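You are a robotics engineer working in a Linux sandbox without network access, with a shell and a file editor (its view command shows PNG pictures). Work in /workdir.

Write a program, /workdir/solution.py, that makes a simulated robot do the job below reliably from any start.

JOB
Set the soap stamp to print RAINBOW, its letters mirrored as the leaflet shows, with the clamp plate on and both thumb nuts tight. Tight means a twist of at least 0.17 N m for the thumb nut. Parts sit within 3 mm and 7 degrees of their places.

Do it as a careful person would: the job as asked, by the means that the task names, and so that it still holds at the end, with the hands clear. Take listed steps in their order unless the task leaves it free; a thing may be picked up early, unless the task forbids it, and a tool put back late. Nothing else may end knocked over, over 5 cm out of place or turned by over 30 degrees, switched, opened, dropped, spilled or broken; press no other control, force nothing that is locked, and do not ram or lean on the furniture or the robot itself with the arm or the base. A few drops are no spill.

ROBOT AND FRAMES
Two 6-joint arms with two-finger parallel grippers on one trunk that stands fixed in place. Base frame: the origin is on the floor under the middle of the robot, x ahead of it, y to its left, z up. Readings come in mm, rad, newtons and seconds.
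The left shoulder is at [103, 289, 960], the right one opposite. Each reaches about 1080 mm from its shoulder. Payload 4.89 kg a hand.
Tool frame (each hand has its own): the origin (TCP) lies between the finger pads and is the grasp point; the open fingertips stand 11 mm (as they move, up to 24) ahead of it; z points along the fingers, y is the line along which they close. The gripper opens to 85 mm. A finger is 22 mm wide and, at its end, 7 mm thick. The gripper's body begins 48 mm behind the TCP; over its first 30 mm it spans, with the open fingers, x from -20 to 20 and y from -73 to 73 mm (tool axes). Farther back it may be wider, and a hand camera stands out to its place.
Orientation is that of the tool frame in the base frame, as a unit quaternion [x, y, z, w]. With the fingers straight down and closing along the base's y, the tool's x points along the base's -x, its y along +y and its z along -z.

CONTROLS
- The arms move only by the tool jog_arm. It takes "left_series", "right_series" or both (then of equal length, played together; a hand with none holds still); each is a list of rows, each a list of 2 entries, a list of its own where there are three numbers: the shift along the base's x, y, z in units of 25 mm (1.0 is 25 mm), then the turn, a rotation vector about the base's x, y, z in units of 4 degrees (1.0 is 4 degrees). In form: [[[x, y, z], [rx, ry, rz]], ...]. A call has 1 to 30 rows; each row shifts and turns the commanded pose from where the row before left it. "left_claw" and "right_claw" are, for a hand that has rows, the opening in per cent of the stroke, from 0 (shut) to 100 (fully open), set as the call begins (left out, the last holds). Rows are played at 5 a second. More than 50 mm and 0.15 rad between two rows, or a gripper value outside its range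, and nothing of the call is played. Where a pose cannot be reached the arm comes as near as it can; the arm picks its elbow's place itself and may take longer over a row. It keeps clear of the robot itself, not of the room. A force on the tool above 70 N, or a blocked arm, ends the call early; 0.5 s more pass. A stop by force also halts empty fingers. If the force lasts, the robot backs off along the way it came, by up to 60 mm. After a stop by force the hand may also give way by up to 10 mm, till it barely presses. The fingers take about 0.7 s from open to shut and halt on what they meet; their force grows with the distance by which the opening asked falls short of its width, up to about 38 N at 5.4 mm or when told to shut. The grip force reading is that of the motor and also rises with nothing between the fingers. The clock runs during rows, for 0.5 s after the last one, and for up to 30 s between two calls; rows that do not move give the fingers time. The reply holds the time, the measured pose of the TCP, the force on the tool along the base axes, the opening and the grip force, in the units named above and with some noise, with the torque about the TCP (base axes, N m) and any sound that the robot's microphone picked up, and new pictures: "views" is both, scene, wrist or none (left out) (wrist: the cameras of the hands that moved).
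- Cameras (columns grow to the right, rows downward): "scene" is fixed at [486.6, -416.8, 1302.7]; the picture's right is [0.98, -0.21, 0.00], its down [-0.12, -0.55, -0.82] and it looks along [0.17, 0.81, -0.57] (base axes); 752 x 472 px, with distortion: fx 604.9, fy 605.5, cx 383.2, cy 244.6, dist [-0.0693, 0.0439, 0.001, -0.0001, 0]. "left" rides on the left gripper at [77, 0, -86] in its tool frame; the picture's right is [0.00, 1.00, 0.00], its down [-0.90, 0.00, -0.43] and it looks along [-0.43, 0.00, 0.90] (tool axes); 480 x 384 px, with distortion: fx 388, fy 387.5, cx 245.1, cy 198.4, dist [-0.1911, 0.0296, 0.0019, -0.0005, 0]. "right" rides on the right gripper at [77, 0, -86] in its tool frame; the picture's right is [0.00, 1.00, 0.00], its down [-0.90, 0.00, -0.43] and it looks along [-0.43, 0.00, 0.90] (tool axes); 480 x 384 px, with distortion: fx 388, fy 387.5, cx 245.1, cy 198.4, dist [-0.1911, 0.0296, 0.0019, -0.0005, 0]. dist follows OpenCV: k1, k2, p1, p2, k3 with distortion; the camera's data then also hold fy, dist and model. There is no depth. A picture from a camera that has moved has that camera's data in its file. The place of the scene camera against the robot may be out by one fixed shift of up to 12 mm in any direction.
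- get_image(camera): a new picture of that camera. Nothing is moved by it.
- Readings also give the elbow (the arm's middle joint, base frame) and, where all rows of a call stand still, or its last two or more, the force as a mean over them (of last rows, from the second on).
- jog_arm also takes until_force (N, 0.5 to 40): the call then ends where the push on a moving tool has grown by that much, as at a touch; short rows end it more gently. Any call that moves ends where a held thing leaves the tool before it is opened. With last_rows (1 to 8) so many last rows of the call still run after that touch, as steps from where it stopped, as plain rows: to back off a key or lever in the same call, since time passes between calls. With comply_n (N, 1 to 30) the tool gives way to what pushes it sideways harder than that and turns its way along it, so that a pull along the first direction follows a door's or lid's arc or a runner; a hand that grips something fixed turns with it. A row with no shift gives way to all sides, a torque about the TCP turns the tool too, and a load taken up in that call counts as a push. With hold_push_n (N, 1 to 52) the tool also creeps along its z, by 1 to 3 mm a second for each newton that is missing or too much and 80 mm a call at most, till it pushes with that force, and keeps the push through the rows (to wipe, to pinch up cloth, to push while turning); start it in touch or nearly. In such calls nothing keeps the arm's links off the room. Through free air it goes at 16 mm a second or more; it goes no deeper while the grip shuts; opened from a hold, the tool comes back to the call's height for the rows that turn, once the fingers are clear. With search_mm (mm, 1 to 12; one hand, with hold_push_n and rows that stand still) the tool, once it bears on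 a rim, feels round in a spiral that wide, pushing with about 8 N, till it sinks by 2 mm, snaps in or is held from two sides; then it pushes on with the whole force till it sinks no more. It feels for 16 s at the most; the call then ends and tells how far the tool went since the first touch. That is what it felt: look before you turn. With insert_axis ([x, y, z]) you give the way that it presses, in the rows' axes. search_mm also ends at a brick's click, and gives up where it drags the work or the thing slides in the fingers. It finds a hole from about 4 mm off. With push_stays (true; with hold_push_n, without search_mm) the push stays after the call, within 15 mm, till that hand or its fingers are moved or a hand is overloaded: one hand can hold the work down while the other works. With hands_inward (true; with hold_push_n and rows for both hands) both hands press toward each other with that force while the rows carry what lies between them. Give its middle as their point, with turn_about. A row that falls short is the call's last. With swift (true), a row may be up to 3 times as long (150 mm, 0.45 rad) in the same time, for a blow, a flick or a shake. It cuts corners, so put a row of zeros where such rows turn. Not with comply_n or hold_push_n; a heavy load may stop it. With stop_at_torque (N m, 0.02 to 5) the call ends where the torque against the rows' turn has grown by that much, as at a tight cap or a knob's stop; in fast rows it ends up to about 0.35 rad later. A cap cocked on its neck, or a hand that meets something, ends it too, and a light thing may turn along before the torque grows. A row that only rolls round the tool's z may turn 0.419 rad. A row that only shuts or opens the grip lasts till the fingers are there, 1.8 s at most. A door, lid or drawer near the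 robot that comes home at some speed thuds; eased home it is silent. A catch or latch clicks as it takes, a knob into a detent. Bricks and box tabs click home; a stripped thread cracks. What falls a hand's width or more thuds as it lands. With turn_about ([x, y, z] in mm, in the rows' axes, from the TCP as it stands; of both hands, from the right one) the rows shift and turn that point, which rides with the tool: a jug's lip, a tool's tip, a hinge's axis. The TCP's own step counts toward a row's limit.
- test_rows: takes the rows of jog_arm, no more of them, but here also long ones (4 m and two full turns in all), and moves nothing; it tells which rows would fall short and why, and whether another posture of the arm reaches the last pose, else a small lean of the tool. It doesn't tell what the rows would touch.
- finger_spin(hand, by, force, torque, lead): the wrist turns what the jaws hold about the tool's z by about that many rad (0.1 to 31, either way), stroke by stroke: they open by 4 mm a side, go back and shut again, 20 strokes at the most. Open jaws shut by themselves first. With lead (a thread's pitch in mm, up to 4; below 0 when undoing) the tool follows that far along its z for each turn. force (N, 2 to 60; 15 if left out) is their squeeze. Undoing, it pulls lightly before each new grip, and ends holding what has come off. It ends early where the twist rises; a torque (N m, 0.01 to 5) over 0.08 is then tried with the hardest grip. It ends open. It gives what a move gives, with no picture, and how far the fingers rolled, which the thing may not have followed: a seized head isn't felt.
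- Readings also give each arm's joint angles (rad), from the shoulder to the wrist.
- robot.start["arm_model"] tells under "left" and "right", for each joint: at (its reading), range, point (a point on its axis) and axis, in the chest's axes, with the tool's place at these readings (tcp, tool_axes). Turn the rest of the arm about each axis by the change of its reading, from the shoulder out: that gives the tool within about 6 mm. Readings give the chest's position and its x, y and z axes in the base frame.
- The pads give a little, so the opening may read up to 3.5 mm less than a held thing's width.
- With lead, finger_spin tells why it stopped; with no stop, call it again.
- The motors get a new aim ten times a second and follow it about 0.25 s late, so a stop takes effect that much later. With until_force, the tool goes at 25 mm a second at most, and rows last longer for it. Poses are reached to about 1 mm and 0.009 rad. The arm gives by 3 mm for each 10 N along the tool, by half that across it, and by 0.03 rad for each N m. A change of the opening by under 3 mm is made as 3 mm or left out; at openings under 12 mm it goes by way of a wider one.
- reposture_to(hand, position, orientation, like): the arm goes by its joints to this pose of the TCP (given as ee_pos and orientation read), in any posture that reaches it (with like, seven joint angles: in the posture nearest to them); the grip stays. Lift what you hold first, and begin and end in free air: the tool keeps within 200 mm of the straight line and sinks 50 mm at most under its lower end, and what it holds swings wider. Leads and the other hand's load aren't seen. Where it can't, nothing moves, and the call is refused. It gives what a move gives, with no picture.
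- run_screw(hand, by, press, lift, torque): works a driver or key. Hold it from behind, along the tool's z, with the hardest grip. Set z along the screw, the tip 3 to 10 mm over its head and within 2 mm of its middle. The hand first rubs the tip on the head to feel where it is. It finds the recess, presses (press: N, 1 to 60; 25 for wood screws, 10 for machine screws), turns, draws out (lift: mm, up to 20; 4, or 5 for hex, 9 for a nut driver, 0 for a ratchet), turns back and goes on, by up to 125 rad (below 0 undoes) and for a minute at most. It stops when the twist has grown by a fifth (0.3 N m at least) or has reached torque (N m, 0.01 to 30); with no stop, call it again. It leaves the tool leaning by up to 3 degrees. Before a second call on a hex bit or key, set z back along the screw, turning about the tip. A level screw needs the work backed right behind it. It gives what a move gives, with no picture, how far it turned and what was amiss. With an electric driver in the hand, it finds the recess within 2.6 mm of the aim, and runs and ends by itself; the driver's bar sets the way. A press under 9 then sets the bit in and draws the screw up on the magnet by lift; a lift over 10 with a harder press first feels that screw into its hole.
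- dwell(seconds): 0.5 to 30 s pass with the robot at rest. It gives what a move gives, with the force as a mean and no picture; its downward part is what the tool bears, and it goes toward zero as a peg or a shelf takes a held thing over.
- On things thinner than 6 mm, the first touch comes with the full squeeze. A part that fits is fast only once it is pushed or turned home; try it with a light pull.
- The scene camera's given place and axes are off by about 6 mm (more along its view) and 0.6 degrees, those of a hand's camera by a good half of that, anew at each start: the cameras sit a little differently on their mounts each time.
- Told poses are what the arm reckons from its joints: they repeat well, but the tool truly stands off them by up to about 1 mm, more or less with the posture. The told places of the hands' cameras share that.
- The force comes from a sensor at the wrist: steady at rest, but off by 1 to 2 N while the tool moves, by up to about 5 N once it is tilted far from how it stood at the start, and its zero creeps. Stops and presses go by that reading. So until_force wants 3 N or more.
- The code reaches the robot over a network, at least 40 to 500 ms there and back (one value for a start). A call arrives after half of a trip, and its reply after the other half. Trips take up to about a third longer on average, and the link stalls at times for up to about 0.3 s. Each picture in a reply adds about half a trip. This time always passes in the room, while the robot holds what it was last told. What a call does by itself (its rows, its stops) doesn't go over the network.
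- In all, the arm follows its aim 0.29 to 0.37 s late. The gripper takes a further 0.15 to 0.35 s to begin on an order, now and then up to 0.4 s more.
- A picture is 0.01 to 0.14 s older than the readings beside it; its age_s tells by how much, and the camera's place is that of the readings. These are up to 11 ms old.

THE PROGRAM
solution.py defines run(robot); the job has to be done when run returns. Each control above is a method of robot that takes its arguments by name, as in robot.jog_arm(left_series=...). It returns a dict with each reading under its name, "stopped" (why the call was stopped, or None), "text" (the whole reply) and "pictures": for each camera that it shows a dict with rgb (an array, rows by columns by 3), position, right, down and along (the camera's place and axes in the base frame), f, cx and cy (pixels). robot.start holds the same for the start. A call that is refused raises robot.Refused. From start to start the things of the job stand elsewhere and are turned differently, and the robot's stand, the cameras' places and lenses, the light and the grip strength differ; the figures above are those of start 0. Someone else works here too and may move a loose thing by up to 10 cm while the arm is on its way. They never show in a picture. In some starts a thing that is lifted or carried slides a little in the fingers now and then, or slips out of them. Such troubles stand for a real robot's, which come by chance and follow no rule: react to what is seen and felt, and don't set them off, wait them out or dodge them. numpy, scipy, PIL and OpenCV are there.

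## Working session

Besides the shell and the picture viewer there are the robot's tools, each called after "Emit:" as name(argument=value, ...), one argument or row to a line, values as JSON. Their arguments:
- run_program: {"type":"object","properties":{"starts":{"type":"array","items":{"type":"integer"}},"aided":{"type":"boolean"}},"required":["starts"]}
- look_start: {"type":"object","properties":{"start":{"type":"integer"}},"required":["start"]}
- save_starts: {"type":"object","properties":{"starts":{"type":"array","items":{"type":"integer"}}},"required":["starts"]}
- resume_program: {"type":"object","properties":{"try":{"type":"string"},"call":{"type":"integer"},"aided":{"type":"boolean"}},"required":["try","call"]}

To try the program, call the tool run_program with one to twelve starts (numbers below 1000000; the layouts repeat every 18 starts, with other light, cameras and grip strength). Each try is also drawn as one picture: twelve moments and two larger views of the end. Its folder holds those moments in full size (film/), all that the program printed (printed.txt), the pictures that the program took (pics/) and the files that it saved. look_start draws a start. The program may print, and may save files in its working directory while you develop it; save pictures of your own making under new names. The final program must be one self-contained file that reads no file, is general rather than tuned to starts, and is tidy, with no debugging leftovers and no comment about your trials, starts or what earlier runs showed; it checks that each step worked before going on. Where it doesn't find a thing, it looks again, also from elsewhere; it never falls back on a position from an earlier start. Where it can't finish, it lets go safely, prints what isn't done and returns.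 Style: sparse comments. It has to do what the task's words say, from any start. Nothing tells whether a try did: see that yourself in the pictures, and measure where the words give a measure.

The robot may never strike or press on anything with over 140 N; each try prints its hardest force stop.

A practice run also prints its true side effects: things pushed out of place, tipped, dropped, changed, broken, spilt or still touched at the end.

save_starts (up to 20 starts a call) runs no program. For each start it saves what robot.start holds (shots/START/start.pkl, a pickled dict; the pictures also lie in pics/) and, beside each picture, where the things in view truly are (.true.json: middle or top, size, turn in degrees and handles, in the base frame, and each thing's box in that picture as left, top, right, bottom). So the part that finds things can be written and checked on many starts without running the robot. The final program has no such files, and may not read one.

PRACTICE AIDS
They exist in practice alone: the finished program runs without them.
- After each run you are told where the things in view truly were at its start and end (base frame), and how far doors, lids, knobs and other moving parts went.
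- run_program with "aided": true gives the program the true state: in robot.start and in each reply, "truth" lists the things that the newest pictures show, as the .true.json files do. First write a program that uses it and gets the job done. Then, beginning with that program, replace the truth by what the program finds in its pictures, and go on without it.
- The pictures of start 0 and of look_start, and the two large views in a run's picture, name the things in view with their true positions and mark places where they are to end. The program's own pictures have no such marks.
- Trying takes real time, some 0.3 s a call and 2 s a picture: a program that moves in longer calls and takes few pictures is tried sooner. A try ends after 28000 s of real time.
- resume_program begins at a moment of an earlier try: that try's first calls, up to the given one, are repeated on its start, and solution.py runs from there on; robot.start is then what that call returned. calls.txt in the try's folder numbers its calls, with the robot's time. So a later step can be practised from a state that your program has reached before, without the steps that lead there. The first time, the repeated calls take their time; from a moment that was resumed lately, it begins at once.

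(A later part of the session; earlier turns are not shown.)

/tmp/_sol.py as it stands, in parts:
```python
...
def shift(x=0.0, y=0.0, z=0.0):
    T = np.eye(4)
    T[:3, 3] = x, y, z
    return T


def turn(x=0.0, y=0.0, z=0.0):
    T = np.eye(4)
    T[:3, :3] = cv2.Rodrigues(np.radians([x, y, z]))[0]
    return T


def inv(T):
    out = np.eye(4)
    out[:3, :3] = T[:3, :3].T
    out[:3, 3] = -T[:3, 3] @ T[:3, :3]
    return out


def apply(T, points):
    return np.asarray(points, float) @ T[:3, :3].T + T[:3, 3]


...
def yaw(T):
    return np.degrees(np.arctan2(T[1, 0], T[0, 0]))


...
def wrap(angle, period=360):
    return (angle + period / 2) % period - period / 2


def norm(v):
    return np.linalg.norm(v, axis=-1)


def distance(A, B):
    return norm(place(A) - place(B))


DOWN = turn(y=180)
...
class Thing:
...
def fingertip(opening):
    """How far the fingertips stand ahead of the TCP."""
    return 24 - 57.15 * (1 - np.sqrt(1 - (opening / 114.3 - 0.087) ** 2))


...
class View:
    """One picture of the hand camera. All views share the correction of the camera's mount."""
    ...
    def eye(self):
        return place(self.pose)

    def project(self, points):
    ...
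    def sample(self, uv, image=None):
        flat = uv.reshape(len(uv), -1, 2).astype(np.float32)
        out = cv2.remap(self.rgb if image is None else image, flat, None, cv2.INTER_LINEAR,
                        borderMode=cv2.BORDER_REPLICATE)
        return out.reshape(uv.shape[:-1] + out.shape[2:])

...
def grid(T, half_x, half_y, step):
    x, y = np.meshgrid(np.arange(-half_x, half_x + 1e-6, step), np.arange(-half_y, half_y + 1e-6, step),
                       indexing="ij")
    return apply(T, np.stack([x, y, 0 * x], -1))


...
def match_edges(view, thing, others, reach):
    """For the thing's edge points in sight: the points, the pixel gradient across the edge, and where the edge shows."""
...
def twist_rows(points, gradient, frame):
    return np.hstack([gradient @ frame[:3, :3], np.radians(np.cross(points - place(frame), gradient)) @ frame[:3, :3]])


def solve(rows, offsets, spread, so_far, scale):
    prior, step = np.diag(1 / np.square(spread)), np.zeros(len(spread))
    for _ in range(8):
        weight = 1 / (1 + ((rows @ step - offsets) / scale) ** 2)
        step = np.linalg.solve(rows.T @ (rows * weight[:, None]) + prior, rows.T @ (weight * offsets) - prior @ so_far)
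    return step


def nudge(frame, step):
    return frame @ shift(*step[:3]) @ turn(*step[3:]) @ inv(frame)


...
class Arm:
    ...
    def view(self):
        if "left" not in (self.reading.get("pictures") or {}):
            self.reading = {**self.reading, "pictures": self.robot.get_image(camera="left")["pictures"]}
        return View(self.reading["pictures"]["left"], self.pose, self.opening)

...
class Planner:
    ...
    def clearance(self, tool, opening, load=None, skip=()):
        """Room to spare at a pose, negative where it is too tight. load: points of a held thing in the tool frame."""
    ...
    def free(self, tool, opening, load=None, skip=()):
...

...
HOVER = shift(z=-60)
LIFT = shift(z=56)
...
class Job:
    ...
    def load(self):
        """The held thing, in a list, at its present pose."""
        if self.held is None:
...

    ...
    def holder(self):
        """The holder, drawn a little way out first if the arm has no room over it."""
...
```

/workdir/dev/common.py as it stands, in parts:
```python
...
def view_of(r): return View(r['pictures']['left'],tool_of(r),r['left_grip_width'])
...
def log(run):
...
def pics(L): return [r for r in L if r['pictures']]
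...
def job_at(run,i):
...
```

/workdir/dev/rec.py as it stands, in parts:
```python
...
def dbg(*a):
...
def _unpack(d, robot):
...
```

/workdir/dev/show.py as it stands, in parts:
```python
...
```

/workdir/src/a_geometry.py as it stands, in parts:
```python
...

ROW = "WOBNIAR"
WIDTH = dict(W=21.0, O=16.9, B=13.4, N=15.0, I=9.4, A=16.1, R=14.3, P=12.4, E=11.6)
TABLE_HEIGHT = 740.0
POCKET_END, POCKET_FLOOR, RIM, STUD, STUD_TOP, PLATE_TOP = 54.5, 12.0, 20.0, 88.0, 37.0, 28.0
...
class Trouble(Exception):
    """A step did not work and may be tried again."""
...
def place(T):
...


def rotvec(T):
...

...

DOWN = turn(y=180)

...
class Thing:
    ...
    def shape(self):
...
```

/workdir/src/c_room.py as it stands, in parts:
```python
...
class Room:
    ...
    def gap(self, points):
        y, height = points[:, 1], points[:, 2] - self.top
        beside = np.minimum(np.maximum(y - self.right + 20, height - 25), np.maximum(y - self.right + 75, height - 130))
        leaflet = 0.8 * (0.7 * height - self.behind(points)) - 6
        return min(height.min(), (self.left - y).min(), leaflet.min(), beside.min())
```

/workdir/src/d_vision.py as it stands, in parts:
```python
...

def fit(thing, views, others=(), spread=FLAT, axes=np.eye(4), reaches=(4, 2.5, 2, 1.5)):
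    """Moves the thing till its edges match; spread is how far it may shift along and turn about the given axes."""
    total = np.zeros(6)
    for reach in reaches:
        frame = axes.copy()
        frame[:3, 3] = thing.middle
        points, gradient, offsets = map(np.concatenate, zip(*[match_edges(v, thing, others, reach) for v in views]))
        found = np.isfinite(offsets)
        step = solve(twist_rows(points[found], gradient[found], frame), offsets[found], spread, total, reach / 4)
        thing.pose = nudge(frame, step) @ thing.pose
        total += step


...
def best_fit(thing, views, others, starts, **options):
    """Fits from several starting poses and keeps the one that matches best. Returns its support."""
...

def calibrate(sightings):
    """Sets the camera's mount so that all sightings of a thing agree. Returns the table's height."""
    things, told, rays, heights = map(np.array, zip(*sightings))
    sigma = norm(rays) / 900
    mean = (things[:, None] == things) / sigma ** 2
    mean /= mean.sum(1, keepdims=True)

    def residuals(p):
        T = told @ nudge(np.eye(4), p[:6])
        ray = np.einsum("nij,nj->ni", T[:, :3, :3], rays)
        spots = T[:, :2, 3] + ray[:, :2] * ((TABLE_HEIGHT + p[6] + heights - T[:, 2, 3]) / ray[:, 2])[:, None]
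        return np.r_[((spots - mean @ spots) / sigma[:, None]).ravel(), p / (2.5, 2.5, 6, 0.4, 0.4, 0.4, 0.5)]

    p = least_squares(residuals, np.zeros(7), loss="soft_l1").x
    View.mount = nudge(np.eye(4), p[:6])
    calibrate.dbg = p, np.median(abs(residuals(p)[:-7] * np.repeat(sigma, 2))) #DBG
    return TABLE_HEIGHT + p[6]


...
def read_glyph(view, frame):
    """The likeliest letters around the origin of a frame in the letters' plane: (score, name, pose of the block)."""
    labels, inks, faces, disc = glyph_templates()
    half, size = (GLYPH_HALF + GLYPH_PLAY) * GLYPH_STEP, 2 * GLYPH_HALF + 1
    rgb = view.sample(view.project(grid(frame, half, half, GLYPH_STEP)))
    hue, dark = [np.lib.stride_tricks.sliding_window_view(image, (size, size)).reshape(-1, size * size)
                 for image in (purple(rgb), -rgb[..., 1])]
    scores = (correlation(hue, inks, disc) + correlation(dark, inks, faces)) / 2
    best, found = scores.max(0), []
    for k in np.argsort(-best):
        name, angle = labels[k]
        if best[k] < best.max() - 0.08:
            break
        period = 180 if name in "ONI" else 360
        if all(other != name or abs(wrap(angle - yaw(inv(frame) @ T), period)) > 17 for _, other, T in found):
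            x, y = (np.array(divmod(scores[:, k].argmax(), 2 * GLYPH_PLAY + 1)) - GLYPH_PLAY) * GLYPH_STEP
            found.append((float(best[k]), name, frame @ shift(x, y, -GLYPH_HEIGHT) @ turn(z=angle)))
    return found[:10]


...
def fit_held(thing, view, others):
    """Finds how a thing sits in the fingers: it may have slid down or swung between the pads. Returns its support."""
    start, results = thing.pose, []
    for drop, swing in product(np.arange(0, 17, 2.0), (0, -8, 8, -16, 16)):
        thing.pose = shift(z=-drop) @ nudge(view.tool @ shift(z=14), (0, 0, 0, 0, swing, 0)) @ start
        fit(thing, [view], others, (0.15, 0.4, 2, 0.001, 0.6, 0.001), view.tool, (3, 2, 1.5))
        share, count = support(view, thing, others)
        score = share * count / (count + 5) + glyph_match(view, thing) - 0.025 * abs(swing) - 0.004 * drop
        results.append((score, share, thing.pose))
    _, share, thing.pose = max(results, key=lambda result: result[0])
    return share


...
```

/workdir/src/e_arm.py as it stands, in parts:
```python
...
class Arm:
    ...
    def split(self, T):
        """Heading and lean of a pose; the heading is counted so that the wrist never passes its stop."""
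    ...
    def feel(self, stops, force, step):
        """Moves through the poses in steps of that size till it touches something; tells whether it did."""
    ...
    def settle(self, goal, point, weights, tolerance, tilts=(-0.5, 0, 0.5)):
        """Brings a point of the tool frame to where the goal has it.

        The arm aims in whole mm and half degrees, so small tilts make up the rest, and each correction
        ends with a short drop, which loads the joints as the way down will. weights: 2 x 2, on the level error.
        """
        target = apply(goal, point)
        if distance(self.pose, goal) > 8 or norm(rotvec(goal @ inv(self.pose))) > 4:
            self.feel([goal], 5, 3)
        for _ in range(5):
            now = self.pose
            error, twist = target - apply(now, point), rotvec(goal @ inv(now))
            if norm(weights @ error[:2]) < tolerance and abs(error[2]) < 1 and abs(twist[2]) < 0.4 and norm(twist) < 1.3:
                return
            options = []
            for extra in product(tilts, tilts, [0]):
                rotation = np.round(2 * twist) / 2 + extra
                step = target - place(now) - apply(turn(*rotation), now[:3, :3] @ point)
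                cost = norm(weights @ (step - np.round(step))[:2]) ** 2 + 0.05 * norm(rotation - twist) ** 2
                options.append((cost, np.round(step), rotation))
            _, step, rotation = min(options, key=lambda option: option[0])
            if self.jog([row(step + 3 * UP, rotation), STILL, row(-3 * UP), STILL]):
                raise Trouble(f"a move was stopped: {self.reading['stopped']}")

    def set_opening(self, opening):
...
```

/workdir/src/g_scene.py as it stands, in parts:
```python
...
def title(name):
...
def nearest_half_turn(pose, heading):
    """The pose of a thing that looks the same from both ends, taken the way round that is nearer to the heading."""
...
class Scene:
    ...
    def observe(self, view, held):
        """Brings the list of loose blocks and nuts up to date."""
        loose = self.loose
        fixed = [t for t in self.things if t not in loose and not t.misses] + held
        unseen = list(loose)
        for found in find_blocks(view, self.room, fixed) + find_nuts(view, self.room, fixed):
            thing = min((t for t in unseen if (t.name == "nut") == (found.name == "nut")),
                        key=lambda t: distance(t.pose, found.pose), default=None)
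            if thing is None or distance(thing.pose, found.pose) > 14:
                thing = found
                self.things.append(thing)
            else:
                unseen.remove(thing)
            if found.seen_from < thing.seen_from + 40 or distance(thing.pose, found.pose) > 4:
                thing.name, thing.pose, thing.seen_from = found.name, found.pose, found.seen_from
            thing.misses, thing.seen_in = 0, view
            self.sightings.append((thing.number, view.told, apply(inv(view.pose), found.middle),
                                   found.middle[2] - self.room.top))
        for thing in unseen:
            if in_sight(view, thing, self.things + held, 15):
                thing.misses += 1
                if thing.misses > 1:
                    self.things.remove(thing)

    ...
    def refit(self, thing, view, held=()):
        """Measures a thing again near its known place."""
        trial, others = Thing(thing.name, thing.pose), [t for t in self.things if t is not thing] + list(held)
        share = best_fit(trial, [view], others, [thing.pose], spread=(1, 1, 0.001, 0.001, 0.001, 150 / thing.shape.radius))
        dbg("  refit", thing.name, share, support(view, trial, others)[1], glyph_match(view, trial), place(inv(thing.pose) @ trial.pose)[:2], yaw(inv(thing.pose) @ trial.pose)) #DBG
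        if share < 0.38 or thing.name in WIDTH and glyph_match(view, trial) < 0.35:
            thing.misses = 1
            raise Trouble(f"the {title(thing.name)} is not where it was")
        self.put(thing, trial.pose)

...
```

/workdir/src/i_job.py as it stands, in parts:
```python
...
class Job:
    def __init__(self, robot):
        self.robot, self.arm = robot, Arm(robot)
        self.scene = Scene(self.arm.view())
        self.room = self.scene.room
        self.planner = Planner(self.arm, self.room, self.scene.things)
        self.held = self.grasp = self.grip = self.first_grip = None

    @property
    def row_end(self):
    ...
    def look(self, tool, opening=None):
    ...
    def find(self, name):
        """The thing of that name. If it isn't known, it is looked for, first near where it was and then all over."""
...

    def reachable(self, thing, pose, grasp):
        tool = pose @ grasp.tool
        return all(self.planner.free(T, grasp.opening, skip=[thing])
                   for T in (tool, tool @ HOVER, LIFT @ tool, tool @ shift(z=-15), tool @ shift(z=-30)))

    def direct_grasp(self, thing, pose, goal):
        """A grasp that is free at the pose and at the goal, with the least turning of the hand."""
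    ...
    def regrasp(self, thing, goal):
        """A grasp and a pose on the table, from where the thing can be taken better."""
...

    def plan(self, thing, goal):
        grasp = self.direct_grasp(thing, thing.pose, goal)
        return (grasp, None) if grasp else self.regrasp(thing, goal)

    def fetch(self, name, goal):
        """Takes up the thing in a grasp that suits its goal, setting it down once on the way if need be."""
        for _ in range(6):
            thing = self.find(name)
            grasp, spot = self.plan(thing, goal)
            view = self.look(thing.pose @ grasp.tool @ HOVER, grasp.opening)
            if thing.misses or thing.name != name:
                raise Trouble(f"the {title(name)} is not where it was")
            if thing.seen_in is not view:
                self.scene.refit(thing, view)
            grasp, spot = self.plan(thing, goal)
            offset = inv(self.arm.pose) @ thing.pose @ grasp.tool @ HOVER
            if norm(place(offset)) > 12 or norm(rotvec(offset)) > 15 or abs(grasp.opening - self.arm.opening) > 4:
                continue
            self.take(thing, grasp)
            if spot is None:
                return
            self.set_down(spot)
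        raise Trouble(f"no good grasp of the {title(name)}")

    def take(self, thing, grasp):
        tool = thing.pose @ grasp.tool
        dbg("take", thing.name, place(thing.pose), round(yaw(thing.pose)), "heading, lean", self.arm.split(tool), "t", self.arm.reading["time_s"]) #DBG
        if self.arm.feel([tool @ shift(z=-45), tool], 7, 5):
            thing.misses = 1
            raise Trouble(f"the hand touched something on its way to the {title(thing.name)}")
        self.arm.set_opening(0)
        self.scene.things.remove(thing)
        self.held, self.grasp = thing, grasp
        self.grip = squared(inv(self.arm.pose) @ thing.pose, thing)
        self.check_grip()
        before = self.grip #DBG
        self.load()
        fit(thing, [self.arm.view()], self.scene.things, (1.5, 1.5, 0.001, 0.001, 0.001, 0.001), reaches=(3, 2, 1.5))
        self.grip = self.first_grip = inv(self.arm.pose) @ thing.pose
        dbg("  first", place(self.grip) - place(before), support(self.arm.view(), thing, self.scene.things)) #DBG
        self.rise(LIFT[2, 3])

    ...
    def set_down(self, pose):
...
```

View /workdir/view/a.png

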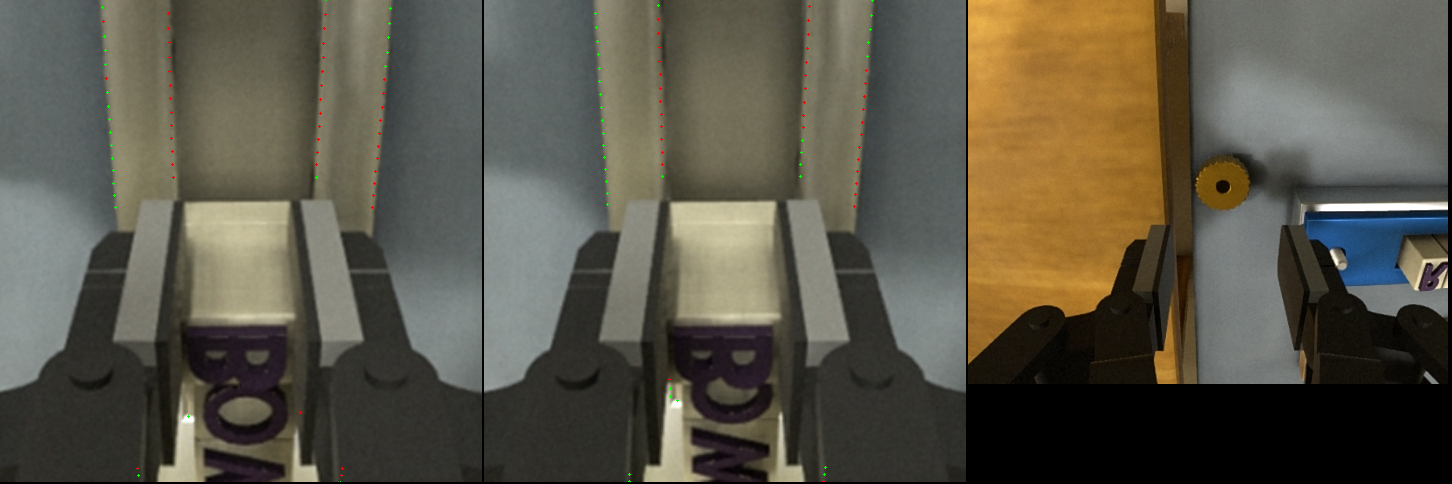

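```bash
cd /workdir && python3 - <<'EOF'
p='src/d_vision.py'; s=open(p).read()
s=s.replace('''def calibrate(sightings):''','''def finger_middle(view):
    """Where the middle between the fingers shows, as a point in the camera's frame."""
    half, depth = view.opening / 2, fingertip(view.opening) - 12
    face = view.tool @ shift(11, 0, depth)
    points = grid(face @ turn(y=90), 9, half + 12, 0.1)
    edges = norm(np.gradient(view.sample(view.project(points)).mean(0), axis=0))
    edges = np.sqrt(edges) * (abs(np.linspace(-half - 12, half + 12, len(edges))) > half - 1)
    match = np.correlate(edges, edges[::-1], "full")[len(edges) - 41:len(edges) + 40]
    return apply(inv(view.pose) @ face, (0, (match.argmax() - 40) * 0.05, 0))


def calibrate(sightings):''')
open(p,'w').write(s)
EOF
cd dev; cat > g4.py <<'EOF'
from common import *
for run in ('015_start57','015_start63','015_start65','015_start71','015_start64','013_start42'):
    L=log(run); View.mount=L[-1]['mount']; out={}
    for r in pics(L):
        v=view_of(r); y=apply(inv(v.tool)@v.pose,finger_middle(v))[1]
        out.setdefault(18 if v.opening<20 else 30 if v.opening<42 else 85,[]).append(y)
    print(run,{k:(len(a),round(float(np.median(a)),2),np.percentile(a,[5,25,75,95]).round(2).tolist()) for k,a in sorted(out.items())})
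EOF
python3 g4.py
```

```text
015_start57 {18: (41, -0.1, [-0.4, -0.25, 0.0, 0.3]), 30: (34, 0.0, [-0.23, -0.09, 0.1, 0.3]), 85: (10, 0.15, [-0.06, 0.1, 0.25, 0.36])}
015_start63 {18: (23, -0.1, [-0.35, -0.25, -0.02, 0.2]), 30: (37, -0.05, [-0.41, -0.25, 0.0, 0.16]), 85: (11, 0.05, [-0.32, -0.1, 0.2, 0.38])}
015_start65 {18: (28, 0.02, [-0.55, -0.25, 0.28, 0.56]), 30: (28, -0.1, [-0.37, -0.2, 0.01, 0.3]), 85: (16, -0.32, [-0.57, -0.46, -0.19, 0.01])}
015_start71 {18: (32, 0.02, [-0.25, -0.06, 0.1, 0.2]), 30: (29, 0.0, [-0.2, -0.0, 0.15, 0.35]), 85: (10, 0.1, [-0.23, -0.09, 0.2, 0.46])}
015_start64 {18: (30, -0.1, [-0.4, -0.29, -0.0, 0.08]), 30: (36, -0.27, [-0.66, -0.51, -0.05, 0.03]), 85: (14, -0.5, [-0.73, -0.62, -0.37, -0.18])}
013_start42 {18: (15, -0.05, [-0.25, -0.18, 0.3, 0.5]), 30: (21, 0.1, [-0.45, -0.1, 0.35, 0.45]), 85: (11, 0.4, [0.25, 0.3, 0.53, 0.65])}
```

```bash
cd /workdir/dev && cat > g5.py <<'EOF'
from common import *
import re
from multiprocessing import Pool
def fit2(thing,views,others,spread,reaches,soft):
    total=np.zeros(6)
    for reach in reaches:
        frame=np.eye(4); frame[:3,3]=thing.middle
        points,gradient,offsets=map(np.concatenate,zip(*[match_edges(v,thing,others,reach) for v in views]))
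        f=np.isfinite(offsets)
        step=solve(twist_rows(points[f],gradient[f],frame),offsets[f],spread,total,reach*soft)
        thing.pose=nudge(frame,step)@thing.pose; total+=step
e=.001
V={'now':((1,1,e,e,e,1.4),(4,2.5,2,1.5),.25),'soft':((1,1,e,e,e,1.4),(4,3,3,3),.5),'softer':((1,1,e,e,e,1.4),(4,4,4),1),'z':((1,1,1.5,e,e,1.4),(4,2.5,2,1.5),.25),
 'zsoft':((1,1,1.5,e,e,1.4),(4,3,3,3),.5),'softyaw':((1,1,e,e,e,.02),(4,3,3,3),.5)}
def one(run):
    L=log(run); View.mount=L[-1]['mount']; out=[]; T=open(f'../runs/{run}/dbg.txt').read()
    S=pickle.load(open(f'../runs/{run}/states.pkl','rb')); last=_unpack(S[max(S)],None); View.mount=L[-1]['mount']
    for m in re.finditer(r'\[(\d+)\]   grip ([A-Z]) [^\n]*\n\[\d+\]   refit holder',T):
        i=int(m[1]); r=L[i]; v=view_of(r); j=job_at(run,i); View.mount=L[-1]['mount']
        h0=last.scene.holder.pose; 
        if distance(h0,j.scene.holder.pose)>5: continue
        ys=[]
        for k,(sp,re_,so) in V.items():
            h=Thing('holder',h0); fit2(h,[v],j.scene.mounted,sp,re_,so)
            ys.append(-apply(inv(h.pose),apply(v.tool,(0,0,0)))[1]+apply(inv(h0),apply(v.tool,(0,0,0)))[1])
        out.append((m[2],int(v.tool[2,3]<815),int(abs(wrap(yaw(v.tool@DOWN)-yaw(h0)))>90),round(apply(inv(v.tool)@v.pose,finger_middle(v))[1],2),*np.round(ys,2).tolist()))
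    return out
if __name__=='__main__':
    runs=[os.path.basename(d) for d in sorted(glob.glob('../runs/01[35]*')) if '40' not in d]
    R=Pool(2).map(one,runs); print(list(V))
    for o in R[3]: print(*o)
    for low in (0,1):
        res=[]
        for o in R:
            for side in (0,1):
                A=np.array([x[4:] for x in o if x[1]==low and x[2]==side])
                if len(A)>2: res.append(A-A.mean(0))
        print('low',low,np.vstack(res).std(0))
    print('means by side',[(np.mean([x[4:6] for x in o if x[2]==0 and x[1]] or [[9,9]],0).round(2).tolist(),np.mean([x[4:6] for x in o if x[2]==1 and x[1]] or [[9,9]],0).round(2).tolist()) for o in R])
EOF
python3 g5.py
```

```text
multiprocessing.pool.RemoteTraceback: 
"""
Traceback (most recent call last):
  File "/workdir/dev/g5.py", line 17, in one
    S=pickle.load(open(f'../runs/{run}/states.pkl','rb')); last=_unpack(S[max(S)],None); View.mount=L[-1]['mount']
                                                                ^^^^^^^
NameError: name '_unpack' is not defined
"""

The above exception was the direct cause of the following exception:

Traceback (most recent call last):
  File "/workdir/dev/g5.py", line 30, in <module>
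    R=Pool(2).map(one,runs); print(list(V))
NameError: name '_unpack' is not defined
```

```bash
cd /workdir/dev && echo "unpack=_unpack" >> common.py && sed -i 's/last=_unpack/last=unpack/' g5.py && python3 g5.py 2>&1 | tail -32
```

```text
['now', 'soft', 'softer', 'z', 'zsoft', 'softyaw']
W 0 1 -0.1 0.43 0.25 0.25 0.28 0.23 0.09
W 1 1 0.05 0.31 0.22 0.16 0.3 0.22 0.05
O 0 1 -0.2 0.03 0.23 0.13 0.07 0.23 0.04
O 1 1 -0.35 0.34 0.17 0.09 0.35 0.15 -0.03
B 0 1 -0.1 -0.2 -0.18 -0.18 -0.2 -0.18 -0.42
B 1 1 -0.4 0.05 -0.04 -0.02 0.1 -0.03 -0.29
B 1 1 -0.25 0.12 0.1 0.06 0.09 0.13 -0.42
B 1 1 -0.2 -0.07 -0.11 -0.1 -0.17 -0.11 -0.33
B 1 1 -0.35 -0.19 0.37 0.13 -0.15 0.37 -0.27
B 1 1 -0.1 0.15 0.11 0.03 0.13 0.11 -0.45
B 1 1 -0.35 -0.36 -0.22 -0.17 -0.21 -0.24 -0.42
B 1 1 -0.2 0.07 0.03 0.06 -0.11 0.03 -0.34
N 0 1 -0.25 -0.39 -0.35 -0.39 -0.39 -0.35 -0.62
N 1 1 -0.05 -0.06 -0.1 -0.12 -0.11 -0.09 -0.6
N 1 1 -0.3 -0.43 0.06 -0.04 -0.42 0.07 -0.5
N 1 1 -0.05 -0.47 -0.45 -0.64 -0.47 -0.37 -0.76
I 0 0 0.25 -0.22 -0.29 -0.33 -0.22 -0.29 -0.37
I 1 0 0.35 -0.58 -0.54 -0.38 -0.32 -0.45 -0.34
A 0 1 -0.25 -0.61 -0.59 -0.57 -0.69 -0.62 -0.7
A 1 1 -0.05 -0.96 -0.94 -0.92 -0.97 -0.98 -0.98
R 0 1 -0.3 -0.83 -0.83 -0.82 -0.84 -0.85 -0.79
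R 1 1 -0.0 -1.03 -1.05 -0.99 -1.08 -1.08 -1.13
low 0 [0.25 0.22 0.23 0.22 0.22 0.22]
low 1 [0.36 0.3  0.27 0.32 0.29 0.3 ]
means by side [([0.3, 0.23], [0.04, 0.05]), ([0.12, 0.0], [-0.24, -0.36]), ([0.16, 0.09], [0.04, -0.01]), ([-0.58, -0.54], [-0.18, -0.13]), ([0.18, 0.08], [-0.21, -0.0]), ([0.12, 0.0], [-0.14, -0.17]), ([0.35, 0.66], [0.78, 0.67]), ([0.4, 0.47], [-0.03, 0.01])]
```

```bash
cd /workdir/dev && sed -n '/CHECKPOINT 4/,/CHECKPOINT 5/p' ../runs/015_start64/dbg.txt | cut -c1-130 | grep -v slide | head -30; python3 show.py 015_start64 92 112 | grep pic | cut -c1-170
```

```text
[92] CHECKPOINT 4 t 230.7
[95] take I [628.12 110.3  739.8 ] 15 heading, lean ((105.14189545488252), array([ 0., -0.])) t 242.1
[98]   first [ 0.06 -0.46 -0.  ] (0.628883785248397, 49)
[100]   grip I 0.65 48 0.64 [-0.04 -0.12 -0.49] -0.06
[103]   grip I 0.65 49 0.65 [-0.06  0.19 -0.04] -0.15
[108] TROUBLE no good grasp of the letter I [638.8  79.  837.4] 30.5
[108] CHECKPOINT 4 t 273.2
[110] take I [631.44  76.76 739.8 ] -165 heading, lean ((14.823708855094871), array([-0., -0.])) t 277.1
[113]   first [-0.64  0.   -0.  ] (0.440752392220612, 27)
[115]   grip I 0.72 28 0.73 [ 0.03 -0.    0.04] 0.1
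[115]   refit holder 0.7 198 0.0 [-0.81 -0.21] 0.03
[117]   grip I 0.66 42 0.74 [ 0.03 -0.51  0.54] 0.15
[117]   refit holder 0.58 142 0.0 [-0.17  0.23] 0.03
[121]   sink (0, 0) [ 0.31 -0.05 10.59] True [ 0.31 -0.05 -1.01] [0.1 0.1 1.2]
[127]   refit holder 0.68 251 0.0 [ 1.17 -0.22] -0.05
[127]   shows I 0.76 0.0 [0.  0.6]
[127] CHECKPOINT 5 t 315.6
92 230.7 jog_ar n=4 d=[ 0.  0. 56.] r=[-0. -0. -0.] {} | [723.5 159.3 846.5] 90.9 w 28.0 F [-0.51, -0.28, -0.59] pic  
93 233.5 jog_ar n=6 d=[-96.1 -49.2  -8.7] r=[ 0.3  0.5 13.1] {'left_claw': 25.2} | [627.7 109.9 838.4] 103.8 w 22.0 F [-0.62, -0.29, -0.82] pic  
94 237.8 jog_ar n=14 d=[-7.1 -1.5 -0.7] r=[ -0.2   0.4 -89.3] {'left_claw': 35.3} | [620.3 109.2 836.8] 14.4 w 30.0 F [0.02, -0.12, -0.41] pic  
95 242.1 jog_ar n=14 d=[7.4 1.5 1. ] r=[-0.2 -0.2 89.3] {'left_claw': 25.2} | [627.7 110.2 838. ] 103.8 w 22.0 F [-0.23, -0.13, -0.37] pic  
98 248.6 get_im  {'camera': 'left'} | [627.8 110.3 777.6] 105.2 w 9.5 F [-0.39, -0.5, -0.13] pic  
100 253.2 jog_ar n=3 d=[  3.7 -33.1  -0.5] r=[ 0.1 -0.2 -0.1] {} | [631.2  77.7 832.9] 105.2 w 9.5 F [0.16, -0.48, -0.52] pic  
103 259.9 get_im  {'camera': 'left'} | [632.3  76.6 777.3] 105.2 w 9.5 F [0.0, -0.7, 0.4] pic  
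106 269.1 jog_ar n=15 d=[7.8 1.9 0.6] r=[  0.2  -0.4 -90. ] {'left_claw': 35.3} | [639.5  78.7 837. ] 15.1 w 30.5 F [0.07, -0.07, 0.04] pic  
107 271.2 jog_ar n=3 d=[-15.3  -4.1   0.7] r=[ 0.  -0.3  0.4] {'left_claw': 35.3} | [624.2  74.3 838. ] 15.6 w 30.5 F [0.02, -0.18, -0.24] pic  
108 273.2 jog_ar n=3 d=[14.7  4.4 -0.3] r=[ 0.2  0.1 -1. ] {'left_claw': 35.3} | [638.8  79.  837.4] 14.6 w 30.5 F [-0.13, -0.19, -0.35] pic  
110 277.1 jog_ar n=3 d=[-14.7  -4.2  -3.1] r=[-0.3  0.3  1. ] {'left_claw': 35.3} | [624.4  74.6 837.9] 15.3 w 30.5 F [-0.06, -0.02, -0.26] pic  
```

```bash
cd /workdir && python3 - <<'EOF'
p='src/a_geometry.py'; s=open(p).read()
s=s.replace('''ROW = "WOBNIAR"
''','''ROW = "WOBNIAR"
SAME_BOTH_WAYS = ("O", "N", "I", "holder", "plate")
''')
open(p,'w').write(s)
p='src/c_room.py'; s=open(p).read()
s=s.replace("y - self.right + 20, height - 25","y - self.right + 8, height - 23")
open(p,'w').write(s)
p='src/d_vision.py'; s=open(p).read()
a=s.index('def finger_middle'); b=s.index('def calibrate')
s=s[:a]+s[b:]
s=s.replace('''reaches=(4, 2.5, 2, 1.5)):''','''reaches=(4, 2.5, 2, 1.5), softness=0.25):''').replace("total, reach / 4)","total, reach * softness)")
s=s.replace("(0.15, 0.4, 2, 0.001, 0.6, 0.001)","(0.15, 0.001, 2, 0.001, 0.6, 0.001)")
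s=s.replace('180 if name in "ONI" else 360','180 if name in SAME_BOTH_WAYS else 360')
open(p,'w').write(s)
p='src/g_scene.py'; s=open(p).read()
s=s.replace('''                thing.name, thing.pose, thing.seen_from = found.name, found.pose, found.seen_from
''','''                if found.name in SAME_BOTH_WAYS:
                    found.pose = nearest_half_turn(found.pose, yaw(thing.pose))
                thing.name, thing.pose, thing.seen_from = found.name, found.pose, found.seen_from
''')
s=s.replace('''        share = best_fit(trial, [view], others, [thing.pose], spread=(1, 1, 0.001, 0.001, 0.001, 150 / thing.shape.radius))
''','''        spread = (1, 1, 0.001, 0.001, 0.001, 150 / thing.shape.radius)
        share = best_fit(trial, [view], others, [thing.pose], spread=spread)
        if thing.name in ("holder", "plate"):
            fit(trial, [view], others, spread, reaches=(4, 4), softness=0.8)
''')
open(p,'w').write(s)
p='src/i_job.py'; s=open(p).read()
s=s.replace('''        self.held = self.grasp = self.grip = self.first_grip = None
''','''        self.held = self.grasp = self.grip = self.first_grip = None
        self.barred = []
''')
s=s.replace('''    def reachable(self, thing, pose, grasp):
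        tool = pose @ grasp.tool
        return all(self.planner.free(T, grasp.opening, skip=[thing])
                   for T in (tool, tool @ HOVER, LIFT @ tool, tool @ shift(z=-15), tool @ shift(z=-30)))
''','''    def reachable(self, thing, pose, grasp, margin=0):
        tool = pose @ grasp.tool
        return not any(close(tool, T, 8, 40) for T in self.barred) and all(
            self.planner.clearance(T, grasp.opening, skip=[thing]) >= margin
            for T in (tool, tool @ HOVER, LIFT @ tool, tool @ shift(z=-15), tool @ shift(z=-30)))
''')
a=s.index('    def plan(self'); b=s.index('        self.arm.set_opening(0)')
s=s[:a]+'''    def plan(self, thing, goal):
        for swing in (0, 180) if thing.name in ROW and thing.name in SAME_BOTH_WAYS else (0,):
            grasp = self.direct_grasp(thing, thing.pose @ turn(z=swing), goal)
            if grasp:
                thing.pose = thing.pose @ turn(z=swing)
                return grasp, None
        return self.regrasp(thing, goal)

    def fetch(self, name, goal):
        """Takes up the thing in a grasp that suits its goal, setting it down on the way if need be."""
        for _ in range(6):
            thing = self.find(name)
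            grasp, spot = self.plan(thing, goal)
            pose = thing.pose
            view = self.look(pose @ grasp.tool @ HOVER, grasp.opening)
            if thing.misses or thing.name != name:
                raise Trouble(f"the {title(name)} is not where it was")
            if thing.seen_in is not view:
                self.scene.refit(thing, view)
            if close(pose, thing.pose, 10, 15) and self.reachable(thing, thing.pose, grasp, -1):
                self.take(thing, grasp)
                if spot is None:
                    return
                self.set_down(spot)
        raise Trouble(f"no good grasp of the {title(name)}")

    def take(self, thing, grasp):
        tool = thing.pose @ grasp.tool
        dbg("take", thing.name, place(thing.pose), round(yaw(thing.pose)), "heading, lean", self.arm.split(tool), "t", self.arm.reading["time_s"]) #DBG
        if self.arm.feel([tool @ shift(z=-45), tool], 7, 5):
            thing.misses = 1
            self.barred.append(tool)
            raise Trouble(f"the hand touched something on its way to the {title(thing.name)}")
'''+s[b:]
s=s.replace('''        fit(thing, [self.arm.view()], self.scene.things, (1.5, 1.5, 0.001, 0.001, 0.001, 0.001), reaches=(3, 2, 1.5))
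''','''        level = turn(z=yaw(self.arm.pose @ turn(z=-90)) + 90)
        fit(thing, [self.arm.view()], self.scene.things, (1.5,) + (0.001,) * 5, level, (3, 2, 1.5))
''')
open(p,'w').write(s)
p='src/a_geometry.py'; s=open(p).read()
s=s.replace('''DOWN = turn''','''def close(A, B, length, angle):
    return distance(A, B) < length and norm(rotvec(A @ inv(B))) < angle


DOWN = turn''')
open(p,'w').write(s)
p='src/e_arm.py'; s=open(p).read()
s=s.replace("if distance(self.pose, goal) > 8 or norm(rotvec(goal @ inv(self.pose))) > 4:","if not close(self.pose, goal, 8, 4):")
open(p,'w').write(s)
EOF
./build.sh
```

```text
1499 solution.py
```

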